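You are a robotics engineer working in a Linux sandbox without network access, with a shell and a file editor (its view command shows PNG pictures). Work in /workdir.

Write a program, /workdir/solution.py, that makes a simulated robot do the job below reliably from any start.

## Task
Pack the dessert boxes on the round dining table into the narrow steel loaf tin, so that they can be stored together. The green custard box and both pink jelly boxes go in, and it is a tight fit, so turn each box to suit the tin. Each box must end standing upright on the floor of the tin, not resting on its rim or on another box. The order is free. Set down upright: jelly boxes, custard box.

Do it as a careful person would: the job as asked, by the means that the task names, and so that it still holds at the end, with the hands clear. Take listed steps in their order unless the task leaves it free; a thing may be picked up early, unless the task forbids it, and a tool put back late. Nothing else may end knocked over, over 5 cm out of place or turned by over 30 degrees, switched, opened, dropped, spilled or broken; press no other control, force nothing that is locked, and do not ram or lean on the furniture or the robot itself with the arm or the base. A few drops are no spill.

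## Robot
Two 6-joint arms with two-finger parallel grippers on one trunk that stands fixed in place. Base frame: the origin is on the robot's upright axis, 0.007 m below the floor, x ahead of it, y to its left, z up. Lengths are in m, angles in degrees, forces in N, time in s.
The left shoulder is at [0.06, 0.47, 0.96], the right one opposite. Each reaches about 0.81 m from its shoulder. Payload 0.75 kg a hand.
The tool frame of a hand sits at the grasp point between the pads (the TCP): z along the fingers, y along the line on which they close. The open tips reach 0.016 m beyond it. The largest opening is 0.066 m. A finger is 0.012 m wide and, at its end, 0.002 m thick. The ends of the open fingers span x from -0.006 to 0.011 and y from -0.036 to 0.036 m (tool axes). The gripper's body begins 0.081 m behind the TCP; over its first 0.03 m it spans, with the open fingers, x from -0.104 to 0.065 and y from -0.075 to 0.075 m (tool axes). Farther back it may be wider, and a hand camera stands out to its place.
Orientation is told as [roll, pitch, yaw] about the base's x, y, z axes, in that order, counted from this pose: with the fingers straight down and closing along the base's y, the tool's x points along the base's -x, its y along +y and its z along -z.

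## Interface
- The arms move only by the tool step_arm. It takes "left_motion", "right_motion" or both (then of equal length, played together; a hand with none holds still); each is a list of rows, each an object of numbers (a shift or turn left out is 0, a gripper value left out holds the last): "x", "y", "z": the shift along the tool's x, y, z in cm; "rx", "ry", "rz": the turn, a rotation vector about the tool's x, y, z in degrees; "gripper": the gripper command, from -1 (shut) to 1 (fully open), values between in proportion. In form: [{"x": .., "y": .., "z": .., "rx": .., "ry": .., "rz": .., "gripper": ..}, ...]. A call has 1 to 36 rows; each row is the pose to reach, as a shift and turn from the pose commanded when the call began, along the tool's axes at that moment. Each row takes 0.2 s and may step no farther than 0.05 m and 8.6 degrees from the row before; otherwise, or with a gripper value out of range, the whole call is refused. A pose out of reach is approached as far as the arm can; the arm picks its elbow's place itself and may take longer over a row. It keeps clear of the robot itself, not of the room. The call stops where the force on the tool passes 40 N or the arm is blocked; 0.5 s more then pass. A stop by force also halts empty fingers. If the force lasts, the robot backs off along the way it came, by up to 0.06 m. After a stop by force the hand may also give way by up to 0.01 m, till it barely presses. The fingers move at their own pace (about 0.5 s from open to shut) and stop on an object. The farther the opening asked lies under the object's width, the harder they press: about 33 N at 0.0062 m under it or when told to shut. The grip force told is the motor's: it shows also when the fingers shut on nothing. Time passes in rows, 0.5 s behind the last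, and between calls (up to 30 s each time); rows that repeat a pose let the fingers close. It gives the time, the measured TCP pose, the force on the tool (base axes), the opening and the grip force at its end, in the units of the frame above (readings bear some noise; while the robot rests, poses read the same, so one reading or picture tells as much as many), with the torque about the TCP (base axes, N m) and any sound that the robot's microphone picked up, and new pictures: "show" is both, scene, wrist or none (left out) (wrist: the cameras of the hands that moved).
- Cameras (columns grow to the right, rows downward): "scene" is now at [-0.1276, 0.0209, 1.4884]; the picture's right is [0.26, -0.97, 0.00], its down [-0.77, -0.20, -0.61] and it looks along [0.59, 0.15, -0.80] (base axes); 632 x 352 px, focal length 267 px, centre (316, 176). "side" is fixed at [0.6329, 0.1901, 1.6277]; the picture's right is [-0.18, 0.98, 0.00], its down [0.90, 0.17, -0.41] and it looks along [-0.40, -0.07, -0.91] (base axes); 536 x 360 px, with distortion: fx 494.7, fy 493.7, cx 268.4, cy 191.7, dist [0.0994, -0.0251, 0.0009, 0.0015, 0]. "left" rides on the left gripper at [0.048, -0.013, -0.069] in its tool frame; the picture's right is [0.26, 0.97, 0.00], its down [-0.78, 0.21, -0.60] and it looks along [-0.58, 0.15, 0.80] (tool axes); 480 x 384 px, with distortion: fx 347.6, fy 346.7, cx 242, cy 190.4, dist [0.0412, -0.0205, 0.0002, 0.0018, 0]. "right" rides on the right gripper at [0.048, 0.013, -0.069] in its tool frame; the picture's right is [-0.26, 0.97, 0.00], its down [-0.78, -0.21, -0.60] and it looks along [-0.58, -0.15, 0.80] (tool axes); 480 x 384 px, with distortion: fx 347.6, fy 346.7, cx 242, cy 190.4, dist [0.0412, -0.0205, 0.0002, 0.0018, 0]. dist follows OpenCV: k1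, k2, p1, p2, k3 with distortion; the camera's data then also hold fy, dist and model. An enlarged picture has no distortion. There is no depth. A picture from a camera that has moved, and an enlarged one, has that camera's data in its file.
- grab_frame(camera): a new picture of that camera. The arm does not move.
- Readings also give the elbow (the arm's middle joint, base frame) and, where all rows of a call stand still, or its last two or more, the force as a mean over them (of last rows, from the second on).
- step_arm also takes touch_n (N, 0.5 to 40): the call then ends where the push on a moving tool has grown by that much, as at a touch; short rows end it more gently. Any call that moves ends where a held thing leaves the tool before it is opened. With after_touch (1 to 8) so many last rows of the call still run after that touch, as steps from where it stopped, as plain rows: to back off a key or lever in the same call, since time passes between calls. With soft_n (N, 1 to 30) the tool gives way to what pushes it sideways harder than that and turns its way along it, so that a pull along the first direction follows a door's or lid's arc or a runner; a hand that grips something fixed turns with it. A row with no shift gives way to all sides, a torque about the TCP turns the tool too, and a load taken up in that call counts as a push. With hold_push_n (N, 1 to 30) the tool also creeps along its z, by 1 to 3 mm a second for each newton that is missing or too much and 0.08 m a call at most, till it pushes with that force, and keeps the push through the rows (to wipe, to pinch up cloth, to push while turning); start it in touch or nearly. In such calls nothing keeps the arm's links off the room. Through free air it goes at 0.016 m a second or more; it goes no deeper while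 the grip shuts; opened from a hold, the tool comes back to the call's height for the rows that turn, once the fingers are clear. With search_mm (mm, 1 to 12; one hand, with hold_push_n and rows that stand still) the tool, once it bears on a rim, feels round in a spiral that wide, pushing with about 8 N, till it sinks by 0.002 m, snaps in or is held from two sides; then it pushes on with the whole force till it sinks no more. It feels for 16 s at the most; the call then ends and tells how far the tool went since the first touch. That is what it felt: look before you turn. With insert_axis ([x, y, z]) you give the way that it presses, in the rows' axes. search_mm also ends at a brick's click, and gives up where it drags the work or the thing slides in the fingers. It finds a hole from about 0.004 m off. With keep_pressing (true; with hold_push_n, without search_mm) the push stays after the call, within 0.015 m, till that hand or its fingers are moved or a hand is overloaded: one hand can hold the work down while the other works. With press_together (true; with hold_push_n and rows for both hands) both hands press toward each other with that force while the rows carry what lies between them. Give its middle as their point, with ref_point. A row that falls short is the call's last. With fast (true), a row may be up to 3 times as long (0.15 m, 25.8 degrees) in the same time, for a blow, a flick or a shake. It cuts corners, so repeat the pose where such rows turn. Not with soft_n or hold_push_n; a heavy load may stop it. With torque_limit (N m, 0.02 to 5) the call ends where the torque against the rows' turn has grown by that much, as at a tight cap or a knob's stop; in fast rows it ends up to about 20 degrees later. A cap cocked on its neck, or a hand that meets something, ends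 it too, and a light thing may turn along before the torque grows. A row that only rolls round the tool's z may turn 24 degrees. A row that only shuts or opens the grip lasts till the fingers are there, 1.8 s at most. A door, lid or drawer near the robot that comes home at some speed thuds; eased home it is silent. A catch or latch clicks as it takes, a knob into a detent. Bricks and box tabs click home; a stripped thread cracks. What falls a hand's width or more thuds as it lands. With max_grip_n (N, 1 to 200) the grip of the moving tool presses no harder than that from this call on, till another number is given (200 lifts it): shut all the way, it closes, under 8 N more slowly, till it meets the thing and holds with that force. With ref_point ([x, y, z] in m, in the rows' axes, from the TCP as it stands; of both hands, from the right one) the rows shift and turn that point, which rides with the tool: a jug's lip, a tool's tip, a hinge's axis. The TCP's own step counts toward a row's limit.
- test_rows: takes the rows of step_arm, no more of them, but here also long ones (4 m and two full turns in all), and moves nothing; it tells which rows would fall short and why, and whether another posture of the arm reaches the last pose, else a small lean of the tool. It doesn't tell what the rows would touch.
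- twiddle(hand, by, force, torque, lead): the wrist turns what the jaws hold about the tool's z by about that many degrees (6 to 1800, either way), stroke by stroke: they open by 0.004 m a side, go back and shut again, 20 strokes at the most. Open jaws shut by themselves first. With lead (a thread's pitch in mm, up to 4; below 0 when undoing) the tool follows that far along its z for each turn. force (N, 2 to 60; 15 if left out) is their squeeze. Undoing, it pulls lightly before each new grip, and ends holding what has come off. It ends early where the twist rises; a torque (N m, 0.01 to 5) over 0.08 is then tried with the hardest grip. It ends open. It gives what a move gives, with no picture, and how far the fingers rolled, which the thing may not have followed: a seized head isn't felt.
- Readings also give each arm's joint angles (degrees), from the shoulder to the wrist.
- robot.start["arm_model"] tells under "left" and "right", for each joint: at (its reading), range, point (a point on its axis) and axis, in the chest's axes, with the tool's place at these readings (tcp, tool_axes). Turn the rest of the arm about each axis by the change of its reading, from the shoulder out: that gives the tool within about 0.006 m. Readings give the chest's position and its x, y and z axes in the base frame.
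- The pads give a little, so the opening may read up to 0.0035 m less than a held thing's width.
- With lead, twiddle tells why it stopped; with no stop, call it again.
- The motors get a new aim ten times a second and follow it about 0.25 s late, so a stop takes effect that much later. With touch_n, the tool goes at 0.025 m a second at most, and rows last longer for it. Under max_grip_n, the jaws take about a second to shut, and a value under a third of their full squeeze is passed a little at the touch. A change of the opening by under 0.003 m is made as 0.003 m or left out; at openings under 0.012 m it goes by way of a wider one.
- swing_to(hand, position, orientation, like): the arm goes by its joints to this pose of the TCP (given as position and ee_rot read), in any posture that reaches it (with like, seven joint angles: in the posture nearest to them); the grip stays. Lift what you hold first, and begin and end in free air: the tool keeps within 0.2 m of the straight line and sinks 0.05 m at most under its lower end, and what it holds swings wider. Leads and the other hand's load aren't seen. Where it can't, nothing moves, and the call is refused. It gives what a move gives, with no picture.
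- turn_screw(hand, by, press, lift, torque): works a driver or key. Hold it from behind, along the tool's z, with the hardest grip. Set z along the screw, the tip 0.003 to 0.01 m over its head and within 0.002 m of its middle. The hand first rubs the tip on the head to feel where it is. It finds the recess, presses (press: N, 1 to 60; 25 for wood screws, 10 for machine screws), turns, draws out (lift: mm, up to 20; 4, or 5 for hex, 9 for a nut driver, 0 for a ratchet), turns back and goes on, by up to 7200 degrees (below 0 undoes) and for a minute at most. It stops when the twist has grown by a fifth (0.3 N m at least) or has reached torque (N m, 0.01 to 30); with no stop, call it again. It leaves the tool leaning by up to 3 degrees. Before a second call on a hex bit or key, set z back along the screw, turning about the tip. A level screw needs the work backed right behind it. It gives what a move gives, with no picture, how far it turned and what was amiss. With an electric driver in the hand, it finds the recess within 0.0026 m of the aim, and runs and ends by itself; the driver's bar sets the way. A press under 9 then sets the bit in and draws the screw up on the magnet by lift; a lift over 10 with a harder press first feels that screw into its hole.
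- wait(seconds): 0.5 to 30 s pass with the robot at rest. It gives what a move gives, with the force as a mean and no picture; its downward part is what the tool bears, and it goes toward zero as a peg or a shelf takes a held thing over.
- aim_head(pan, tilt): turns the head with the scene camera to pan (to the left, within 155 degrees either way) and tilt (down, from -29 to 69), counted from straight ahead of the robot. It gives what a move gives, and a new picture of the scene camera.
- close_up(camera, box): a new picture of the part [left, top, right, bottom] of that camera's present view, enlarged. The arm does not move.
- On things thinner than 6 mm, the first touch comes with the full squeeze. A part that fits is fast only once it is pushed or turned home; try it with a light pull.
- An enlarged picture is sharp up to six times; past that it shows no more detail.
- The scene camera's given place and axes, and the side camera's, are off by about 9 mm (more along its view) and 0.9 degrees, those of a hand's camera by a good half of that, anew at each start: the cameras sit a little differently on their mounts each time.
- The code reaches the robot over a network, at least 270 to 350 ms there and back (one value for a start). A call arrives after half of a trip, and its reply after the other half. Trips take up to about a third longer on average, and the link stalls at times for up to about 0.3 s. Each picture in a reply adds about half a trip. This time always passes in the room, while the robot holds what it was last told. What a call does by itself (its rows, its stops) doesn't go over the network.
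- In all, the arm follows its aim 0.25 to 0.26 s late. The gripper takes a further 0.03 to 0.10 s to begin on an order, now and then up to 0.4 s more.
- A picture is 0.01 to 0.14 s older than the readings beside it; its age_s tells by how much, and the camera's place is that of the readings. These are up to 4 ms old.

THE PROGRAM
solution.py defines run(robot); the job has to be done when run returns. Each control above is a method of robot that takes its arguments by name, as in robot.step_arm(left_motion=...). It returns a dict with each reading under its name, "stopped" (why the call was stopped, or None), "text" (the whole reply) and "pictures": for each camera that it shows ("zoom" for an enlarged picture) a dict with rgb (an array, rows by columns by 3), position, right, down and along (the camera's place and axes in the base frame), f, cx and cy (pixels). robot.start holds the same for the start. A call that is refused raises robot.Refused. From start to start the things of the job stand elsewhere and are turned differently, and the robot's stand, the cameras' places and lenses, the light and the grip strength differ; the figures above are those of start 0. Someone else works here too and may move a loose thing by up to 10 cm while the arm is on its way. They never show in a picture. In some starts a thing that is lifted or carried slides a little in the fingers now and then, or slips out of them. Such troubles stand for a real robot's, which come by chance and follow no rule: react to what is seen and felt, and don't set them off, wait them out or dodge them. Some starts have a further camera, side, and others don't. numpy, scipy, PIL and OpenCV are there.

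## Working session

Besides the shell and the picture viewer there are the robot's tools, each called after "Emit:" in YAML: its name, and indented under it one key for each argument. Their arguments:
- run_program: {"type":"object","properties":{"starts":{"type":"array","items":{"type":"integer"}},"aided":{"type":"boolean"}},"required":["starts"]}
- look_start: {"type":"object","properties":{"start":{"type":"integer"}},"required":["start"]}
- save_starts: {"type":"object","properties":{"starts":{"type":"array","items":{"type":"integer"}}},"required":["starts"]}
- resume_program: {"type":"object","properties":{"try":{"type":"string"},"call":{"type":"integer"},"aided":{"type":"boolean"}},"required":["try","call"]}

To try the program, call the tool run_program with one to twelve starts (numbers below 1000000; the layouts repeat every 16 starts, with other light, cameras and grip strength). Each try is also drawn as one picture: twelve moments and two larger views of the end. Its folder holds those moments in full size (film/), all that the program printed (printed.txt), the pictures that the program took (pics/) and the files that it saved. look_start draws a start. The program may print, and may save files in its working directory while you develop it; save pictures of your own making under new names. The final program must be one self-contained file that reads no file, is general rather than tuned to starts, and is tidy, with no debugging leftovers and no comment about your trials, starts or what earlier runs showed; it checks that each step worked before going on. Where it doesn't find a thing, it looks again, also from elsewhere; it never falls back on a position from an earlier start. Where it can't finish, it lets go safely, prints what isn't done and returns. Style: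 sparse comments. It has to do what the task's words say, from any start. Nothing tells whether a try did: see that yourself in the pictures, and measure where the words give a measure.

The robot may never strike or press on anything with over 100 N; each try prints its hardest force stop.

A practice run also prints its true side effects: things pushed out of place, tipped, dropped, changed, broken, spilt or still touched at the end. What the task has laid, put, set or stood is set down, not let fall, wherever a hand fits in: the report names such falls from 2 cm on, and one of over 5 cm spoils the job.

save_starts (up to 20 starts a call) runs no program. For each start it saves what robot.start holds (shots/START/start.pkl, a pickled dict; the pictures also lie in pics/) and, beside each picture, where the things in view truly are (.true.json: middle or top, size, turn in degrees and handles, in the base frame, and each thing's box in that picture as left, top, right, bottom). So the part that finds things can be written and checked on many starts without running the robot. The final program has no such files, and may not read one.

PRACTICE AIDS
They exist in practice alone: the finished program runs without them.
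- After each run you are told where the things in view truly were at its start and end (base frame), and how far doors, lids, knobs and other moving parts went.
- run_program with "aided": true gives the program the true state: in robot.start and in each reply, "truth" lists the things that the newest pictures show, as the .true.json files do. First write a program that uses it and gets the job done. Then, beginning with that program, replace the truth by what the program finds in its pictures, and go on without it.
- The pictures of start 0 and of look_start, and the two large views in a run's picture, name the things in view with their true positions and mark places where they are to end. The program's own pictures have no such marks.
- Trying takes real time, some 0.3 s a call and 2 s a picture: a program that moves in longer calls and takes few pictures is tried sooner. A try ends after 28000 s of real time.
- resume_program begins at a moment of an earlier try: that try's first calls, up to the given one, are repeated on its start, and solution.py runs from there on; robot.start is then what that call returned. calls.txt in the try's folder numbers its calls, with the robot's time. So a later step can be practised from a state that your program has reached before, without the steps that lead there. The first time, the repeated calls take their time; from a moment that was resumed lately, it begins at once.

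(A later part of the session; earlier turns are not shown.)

View /workdir/runs/040_start24682/film.png

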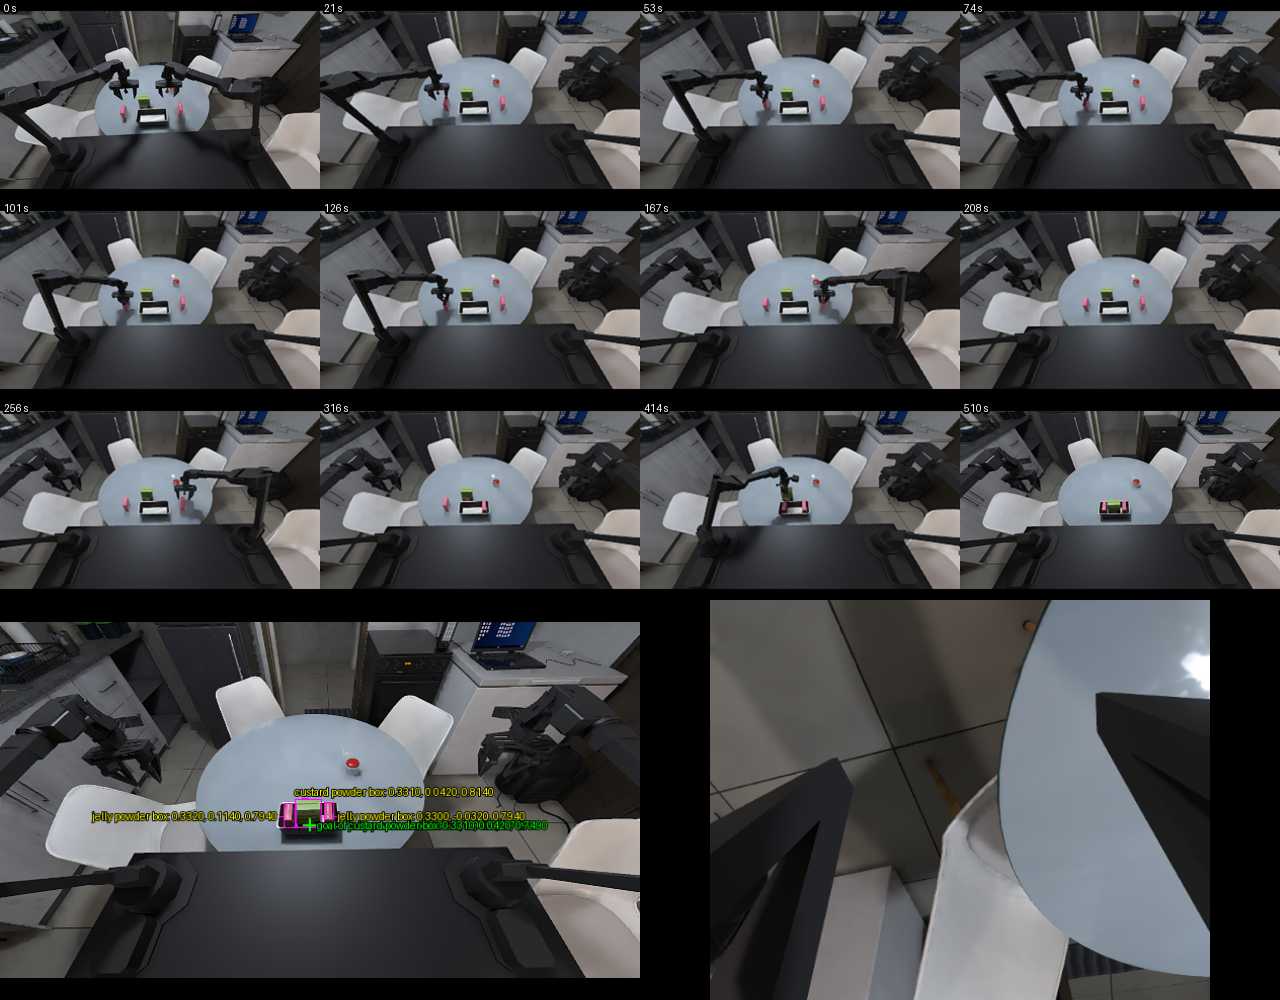

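```bash
cd /workdir && sed -n 1,27p solution.py && sed -n 985,1382p solution.py
```

```text
"""Packs two jelly boxes and a custard box upright into a loaf tin.

The jelly boxes stand across the two ends of the tin, the custard box lengthwise between them.
"""
import collections
import functools
import itertools

import cv2
import numpy as np
from scipy import ndimage, optimize
from scipy.spatial.transform import Rotation

SIZES = {'jelly': np.array([0.078, 0.028, 0.090]), 'custard': np.array([0.090, 0.048, 0.130])}
TIN_SIZE = np.array([0.220, 0.110, 0.070])
TIN_FLOOR = np.array([0.198, 0.088, 0.004])
MAX_OPENING = 0.066
FINGER_PLAY = 0.014
FINGERTIP = 0.016
FINGERS_DOWN = np.diag([-1.0, 1.0, -1.0])
UP = np.array([0.0, 0.0, 1.0])


class Setback(Exception):
    """A step did not work; the table has to be looked at again."""


            for way in self.drags(box):
                onward = least_cost(self.transfers(way.target, self.costs(box, way.target), targets))
                ways.append(way._replace(cost=way.cost + 3 + (onward if picks else min(onward, 50))))
        return min((way for way in ways if way.cost < np.inf), key=lambda way: way.cost, default=None)


# ---------------------------------------------------------------- handling

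def overhead(arm, table, tool):
    """The pose, raised till the whole hand is above everything on the table."""
    lowest = apply(tool, hand_points(MAX_OPENING))[:, 2].min() + arm.bias[2]
    return arm.within_reach(shifted(tool, UP * max(table.height + 0.175 - lowest, 0)), 0.04)


def park(arm, table, outward=0.0):
    home = pose(FINGERS_DOWN, arm.shoulder + [0.22, arm.sign * outward, 0.1])
    if apart(home, arm.pose)[0] > 0.035:
        arm.move(overhead(arm, table, arm.pose), home, pace=0.04)
    if arm.width < MAX_OPENING - 0.001:
        arm.set_opening(MAX_OPENING)


def glance(arm):
    """A view across the table from a parked hand."""
    parked = arm.pose
    arm.move(pose(turn(UP * -75 * arm.sign) @ FINGERS_DOWN, parked[:3, 3]))
    view = arm.look()
    arm.move(parked)
    return view


class Transfer:
    """Takes one box to its slot in the tin (end as in Planner.slot) or to a spot on the table (end None)."""

    GRIP_FORCE = 15

    def __init__(self, planner, box, way):
        self.planner, self.table, self.box = planner, planner.table, box
        _, self.arm, self.grip, self.end, self.target = way
        self.outline, self.hold = BoxOutline(box.kind), hold_for(box.size, way.grip)
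        self.source = box.frame
        self.in_hand = self.balance = None
        self.lifted = False

    def run(self):
        try:
            self.grasp()
            self.bring()
        except Exception:
            self.planner.failed_holds.append(self.source @ self.hold)
            self.give_back()
            raise
        finally:
            self.withdraw()

    def bring(self):
        if self.planner.is_packed(self.box):
            self.planner.filled_ends.remove(self.planner.nearest_end(self.box))
        self.check_hold()
        self.carry()
        self.line_up()
        self.set_down()
        self.planner.filled_ends.add(self.end)

    def reading_for(self, frame):
        """The arm's reading at which the held box is at frame."""
        return self.arm.reading_for(frame @ inverse(self.in_hand))

    def held_frame(self):
        return self.arm.seen_pose @ self.in_hand

    def fingers(self):
        return hand_blocks(self.arm.pose, self.arm.width + 0.003, fingers_only=True)

    def track(self, view, expected, spread, drops, swings=(0,)):
        """The box in a hand picture; it may have dropped (m) or swung (degrees) from where it is expected."""
        tool = self.arm.pose
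        guesses = [tool @ pose(turn([0, swing, 0])) @ inverse(tool) @ expected for swing in swings]
        guesses += [expected @ pose(position=[along, 0, 0]) for along in (-0.008, 0.008)]
        starts = [shifted(guess, UP * -drop) for guess in guesses for drop in drops]
        return best_fit(view, self.outline, expected, spread, starts, pivot=tool[:3, 3], search=0.006, reach=0.005,
                        blocks=self.fingers())

    def locate(self, view, expected):
        """Searches a hand picture widely for the standing box, and returns its pose in the arm's frame."""
        box = self.box
        top = apply(expected, UP * box.size[2] / 2)
        spread = [0.03, 0.03, 0.015, 3, 3, 4]
        starts = [shifted(expected, UP * rise) for rise in (-0.025, -0.012, 0, 0.012, 0.025)]
        starts += [wrap_patch(view, box.kind, patch, expected, spread) for patch in patches(view, box.kind, 5, 600)[:2]]
        fit = best_fit(view, self.outline, expected, spread, starts, pivot=top, search=0.03, reach=0.008,
                       blocks=self.fingers())
        distance, angle = apart(fit.frame, box.frame)
        if fit.merit < 0.65 or distance > 0.07 or angle > 14 or self.table.has_moved(box, self.arm.blocks()):
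            raise Setback(f'the {box.kind} box is not seen where it was')
        return fit.frame

    def sight(self):
        """Goes to look at the box from above."""
        arm, box = self.arm, self.box
        over_top = Grip(self.grip.flip, min(self.grip.tilt, 5), -0.02)
        seen = box.frame @ pose(turn(UP * self.grip.skew)) @ hold_for(box.size, over_top)
        seen = seen @ pose(position=[0.042, 0, -0.062])
        while clearance(apply(seen, hand_points(MAX_OPENING)), self.table.obstacles()) < 0.03:
            seen = shifted(seen, UP * 0.01)
        lookout = arm.within_reach(arm.reading_for(seen), 0.02)
        arm.move(overhead(arm, self.table, lookout), lookout, pace=0.035, opening=MAX_OPENING)
        view = arm.look()
        arm.calibrate(view)
        self.balance = view.balance
        return self.locate(view, shifted(box.frame, -arm.bias[:3]))

    def approach(self, frame, rise, within):
        """Brings the hand to a height over its hold, guided by its camera; returns the box's pose as last seen."""
        arm, box = self.arm, self.box
        for tolerance in 2 * within + np.array([0, 0, 0.001, 0.002]):
            arm.bias = difference(box.frame @ self.hold, frame @ self.hold)
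            if min(arm.ease(shifted(frame @ self.hold, UP * height)) for height in (0, rise)) < 0.004:
                raise Setback(f'the {box.kind} box is too far away for this hold')
            arm.settle(shifted(frame @ self.hold, UP * rise), within)
            view = arm.look(self.balance)
            fit = self.track(view, frame, [0.004, 0.004, 0.003, 1.5, 1.5, 1.5], (-0.004, 0, 0.004))
            frame = fit.frame if fit.support > 0.75 else self.locate(view, frame)
            if apart(shifted(frame @ self.hold, UP * rise), arm.pose)[0] < tolerance:
                return frame
        raise Setback(f'the fingers do not get round the {box.kind} box')

    def grasp(self):
        arm, box = self.arm, self.box
        clear = self.grip.depth + 0.03
        frame = self.approach(self.sight(), clear + 0.005, 0.004)
        room = clearance(apply(box.frame @ self.hold, hand_points(MAX_OPENING)), self.table.obstacles(box))
        if room < 0.01 and not self.grip.skew:
            arm.set_opening(box.size[1] + FINGER_PLAY)
        frame = self.approach(frame, clear, 0.002)
        frame = self.approach(frame, 0, 0.0015)
        self.in_hand = inverse(arm.pose) @ frame
        arm.bias = difference(box.frame @ inverse(self.in_hand), arm.pose)
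        arm.set_opening(0, max_grip_n=self.GRIP_FORCE)

    def holding(self):
        return self.in_hand is not None and -0.005 < self.arm.width - self.box.size[1] < 0.006

    def bite(self):
        """How far below the top of the box the fingertips are."""
        return self.box.size[2] / 2 - apply(inverse(self.in_hand), UP * FINGERTIP)[2]

    def check_hold(self):
        """Makes sure that the box is in the fingers, and sees how it sits there."""
        arm = self.arm
        view = arm.look(self.balance)
        expected = arm.pose @ self.in_hand
        fit = self.track(view, expected, [0.003, 0.003, 0.006, 2, 2, 2], (0, 0.005, 0.01))
        if fit.support < 0.9:
            drops = np.arange(-0.025, 0.05, 0.005)
            slid = self.track(view, expected, [0.008, 0.008, 0.03, 6, 6, 3], drops, (-12, 0, 12))
            if slid.merit > fit.support + 0.07 and slid.support * slid.seen > fit.support * fit.seen:
                fit = slid
        # A box that can't be made out is taken to hang as low as it can.
        found = fit.support > 0.65
        self.in_hand = inverse(arm.pose) @ (fit.frame if found else shifted(expected, UP * -self.bite()))
        self.box.frame = self.held_frame()
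        if self.bite() < 0.01:
            arm.play([arm.command])
        if not (found and self.holding()):
            raise Setback(f'the {self.box.kind} box is not seen in the fingers')

    def retarget(self):
        """Follows the tin where it has been moved."""
        if self.end is not None:
            options = self.planner.free_slots(self.box, 0.002)
        else:
            room = clearance(apply(self.target, lattice(self.box.size, 0.015)), self.table.obstacles(self.box))
            options = [(None, self.target)] if room > 0.015 else []
        options = [(end, frame) for end, frame in options if self.arm.ease(self.reading_for(self.above(frame))) > 0.005]
        if not options:
            raise Setback(f'the place for the {self.box.kind} box is taken or out of reach')
        self.end, self.target = min(options, key=lambda option: np.dot(apart(option[1], self.target), [1, 0.002]))

    def above(self, frame):
        """The pose from which the box is lowered to frame: just over whatever stands around it."""
        points = apply(frame, lattice(self.box.size, 0.015))
        tops = [apply(block[0], corners(block[1]))[:, 2].max() for block in self.table.obstacles(self.box)
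                if clearance(points, [block]) < 0.025]
        return shifted(frame, UP * (max(tops, default=self.table.height + 0.01) + 0.018 - points[:, 2].min()))

    def lift(self):
        """Raises the box till its way to the target is clear; returns the level for its middle on that way."""
        arm, table, start, goal = self.arm, self.table, self.held_frame(), self.above(self.target)
        points = np.vstack([apply(self.in_hand, lattice(self.box.size, 0.015)), hand_points(round(arm.width, 3))])
        level = max(start[2, 3], goal[2, 3])
        if np.linalg.norm(difference(goal, start)[:2]) > 0.025:
            level = max(level, table.height + 0.08 + self.box.size[2] / 2)
        while level < table.height + 0.24:
            way = arm.path(*(self.reading_for(at_level(frame, level)) for frame in (start, goal)), 0.015, 8)
            swept = np.vstack([apply(nudged(tool, arm.bias), points) for tool in way])
            if clearance(swept, table.obstacles(self.box)) > 0.017:
                break
            level += 0.005
        if level > start[2, 3] + 0.004:
            arm.settle(arm.within_reach(self.reading_for(at_level(start, level))), 0.005)
            self.check_hold()
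        return level

    def cross(self, level):
        arm, goal = self.arm, self.above(self.target)
        ends = [self.reading_for(at_level(frame, level)) for frame in (self.held_frame(), goal)]
        arm.move(*(arm.within_reach(tool) for tool in ends), pace=0.025)
        arm.settle(self.reading_for(goal), 0.003)

    def carry(self):
        self.table.survey(self.arm.blocks(), self.box)
        self.retarget()
        bite, self.lifted = self.bite(), True
        level = self.lift()
        if self.bite() < bite / 2:
            raise Setback(f'the {self.box.kind} box has slid down in the fingers')
        self.cross(level)

    def line_up(self):
        """Steers the box over its place, watching both with the head camera."""
        arm, table, box = self.arm, self.table, self.box
        bias_at_grasp = arm.bias.copy()
        for tolerance in np.linspace(1, 2.5, 6) * (3 if self.end is None else 1):
            self.check_hold()
            view = table.zoom((table.tin[:3, 3] + box.frame[:3, 3]) / 2, 0.135)
            rim = table.fit_tin(view, table.tin, arm.blocks() + [other.block(0.003) for other in table.boxes], 0.006)
            if self.end is not None and (rim.support < 0.8 or apart(rim.frame, table.tin)[0] > 0.003):
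                before = self.target
                table.survey(arm.blocks(), box)
                self.retarget()
                if np.dot(apart(before, self.target), [1, 0.001]) > 0.012:
                    self.cross(self.lift())
                    continue
            expected = nudged(arm.pose, bias_at_grasp) @ self.in_hand
            starts = [shifted(box.frame, [x, y, 0]) for x, y in itertools.product((0, -0.012, 0.012), repeat=2)]
            fit = best_fit(view, self.outline, expected, [0.008, 0.008, 0.0012, 1.5, 1.3, 0.8], starts, search=0.01,
                           reach=0.004, pivot=arm.seen_pose[:3, 3], blocks=arm.blocks() + table.obstacles(box))
            if fit.support > 0.65 and fit.seen > 0.5:
                arm.bias = difference(fit.frame @ inverse(self.in_hand), arm.pose)
            elif fit.seen > 2:
                break
            miss = difference(self.above(self.target), self.held_frame())
            if np.linalg.norm(miss[:2]) < 0.002 * tolerance and np.linalg.norm(miss[3:]) < 1.5 * tolerance:
                return
            arm.settle(self.reading_for(self.above(self.target)))
        raise Setback(f'the {box.kind} box could not be lined up with its place')

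    def height(self):
        return self.held_frame()[2, 3] - self.target[2, 3]

    def set_down(self):
        """Lowers the box till it stands, and only then opens the fingers."""
        for stop in (0.04, 0.012):
            steps = max(int(np.ceil((self.height() - stop) / 0.012)), 0)
            for rise in np.linspace(self.height(), stop, steps + 1)[1:]:
                self.lower_to(rise)
            self.check_hold()
        self.touch_down()
        if self.height() > 0.007:
            self.check_hold()
            if self.height() > 0.009:
                raise Setback(f'the {self.box.kind} box does not get down to the floor')
        self.release()

    def lower_to(self, rise):
        """Gives up where the hand lags by more than its friction explains."""
        lag = 0.0
        while lag < 0.022:
            self.arm.move(self.reading_for(shifted(self.target, UP * rise)), pace=0.008)
            if self.height() < rise + 0.006:
                return
            lag += self.height() - rise
        raise Setback(f'the {self.box.kind} box meets something on its way down')

    def touch_down(self):
        """Creeps down till the hand no longer follows, then takes the pressure off."""
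        arm = self.arm
        commands, heights, window = [arm.command], [self.height()], 4
        while len(heights) < window or heights[-window] - heights[-1] > 0.0025:
            if heights[-1] < -0.045:
                raise Setback(f'the {self.box.kind} box finds no ground')
            arm.play([shifted(arm.command, UP * -0.0025)] * 2)
            commands.append(arm.command)
            heights.append(self.height())
            window = 4 if heights[-1] < 0.007 else 8
        arm.play([shifted(commands[-window], UP * 0.003)])

    def release(self):
        self.in_hand = None
        self.arm.set_opening(self.box.size[1] + FINGER_PLAY)
        self.box.frame = self.target

    def give_back(self):
        """Stands a box that is still in the fingers on the table again; failing that, on what is below it."""
        arm, box, table = self.arm, self.box, self.table
        for attempt in range(6 if self.lifted else 0):
            try:
                arm.play([arm.command])
                if not self.holding():
                    return
                box.frame, self.target = self.held_frame(), self.source
                if attempt >= 2:
                    self.touch_down()
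                    break
                if clearance(apply(self.source, lattice(box.size, 0.015)), table.obstacles(box)) < 0.008:
                    self.target = max(self.planner.resting_places(box), default=self.source,
                                      key=lambda spot: arm.ease(self.reading_for(spot)))
                self.cross(self.lift())
                self.set_down()
                return
            except Setback as setback:
                print(f'Putting the box back: {setback}')
        if self.in_hand is not None:
            self.release()

    def withdraw(self):
        arm = self.arm
        if arm.seen_pose[2, 3] < self.table.height + self.box.size[2] + 0.03:
            top = arm.within_reach(shifted(arm.pose, UP * 0.06))
            try:
                arm.move(nudged(arm.pose, 0.25 * difference(top, arm.pose)), pace=0.008)
                arm.move(top, pace=0.015)
            except Setback:
                arm.move(top, pace=0.004)
        park(arm, self.table)


class Drag(Transfer):
    """Turns or slides a box on the table without lifting it."""

    def bring(self):
        arm = self.arm
        if arm.width < self.box.size[1] - 0.005:
            raise Setback(f'the fingers have missed the {self.box.kind} box')
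        change = difference(self.target, self.source)
        frames = [nudged(self.source, part * change) for part in np.linspace(0.1, 1, 10)]
        arm.move(*map(self.reading_for, frames), straight=True)
        self.release()

    def release(self):
        self.in_hand = None
        self.arm.set_opening(MAX_OPENING)


# ---------------------------------------------------------------- the job

def next_transfer(planner):
    """Jelly boxes go first; a box in the tin is moved again only where it is in the way of the rest."""
    table = planner.table
    waiting = [box for box in table.boxes if table.stands(box) and not planner.is_packed(box)]
    groups = [[box for box in waiting if box.kind == kind] for kind in ('jelly', 'custard')]
    packed = sorted(filter(planner.is_packed, table.boxes), key=planner.misplacement, reverse=True)
    groups += [[box] for box in packed if waiting and planner.misplacement(box) > 0.006]
    for boxes in groups:
        plans = [(way, box) for box in boxes for way in [planner.plan(box)] if way]
        if plans:
            way, box = min(plans, key=lambda plan: plan[0].cost)
            return (Drag if way.grip.skew else Transfer)(planner, box, way)
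    return None


def run(robot):
    table = Table(robot)
    arms = [Arm(robot, side) for side in ('left', 'right')]
    planner = Planner(table, arms)
    total = sum(Table.COUNTS.values())
    viewpoints = [(0, 52, 0.0), (12, 46, 0.1), (-12, 58, 0.1), (0, 52, 0.05)]
    fruitless, aimed = 0, None
    for remaining in reversed(range(20)):
        pan, tilt, outward = viewpoints[fruitless]
        fruitless += 1
        try:
            for arm in arms:
                park(arm, table, outward)
            if aimed != (pan, tilt):
                table.aim(pan, tilt)
                aimed = pan, tilt
            table.survey(glances=[glance(arm) for arm in arms if fruitless > 2])
            if sum(map(planner.is_packed, table.boxes)) == total:
                print('All three boxes stand in the tin.')
                return
            if remaining and (len(table.boxes) == total or fruitless == len(viewpoints)):
                transfer = next_transfer(planner)
                if transfer:
                    fruitless = 0
                    transfer.run()
        except Setback as setback:
            print(f'Looking again: {setback}')
        for arm, other in zip(arms, arms[::-1]):
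            if not arm.bias[3:].any():
                arm.bias[:3] = other.bias[:3]
        if fruitless == len(viewpoints):
            break
    for kind, count in Table.COUNTS.items():
        packed = sum(planner.is_packed(box) for box in table.boxes if box.kind == kind)
        if packed < count:
            print(f'Not done: {count - packed} {kind} box(es) not set down upright in the tin.')
```

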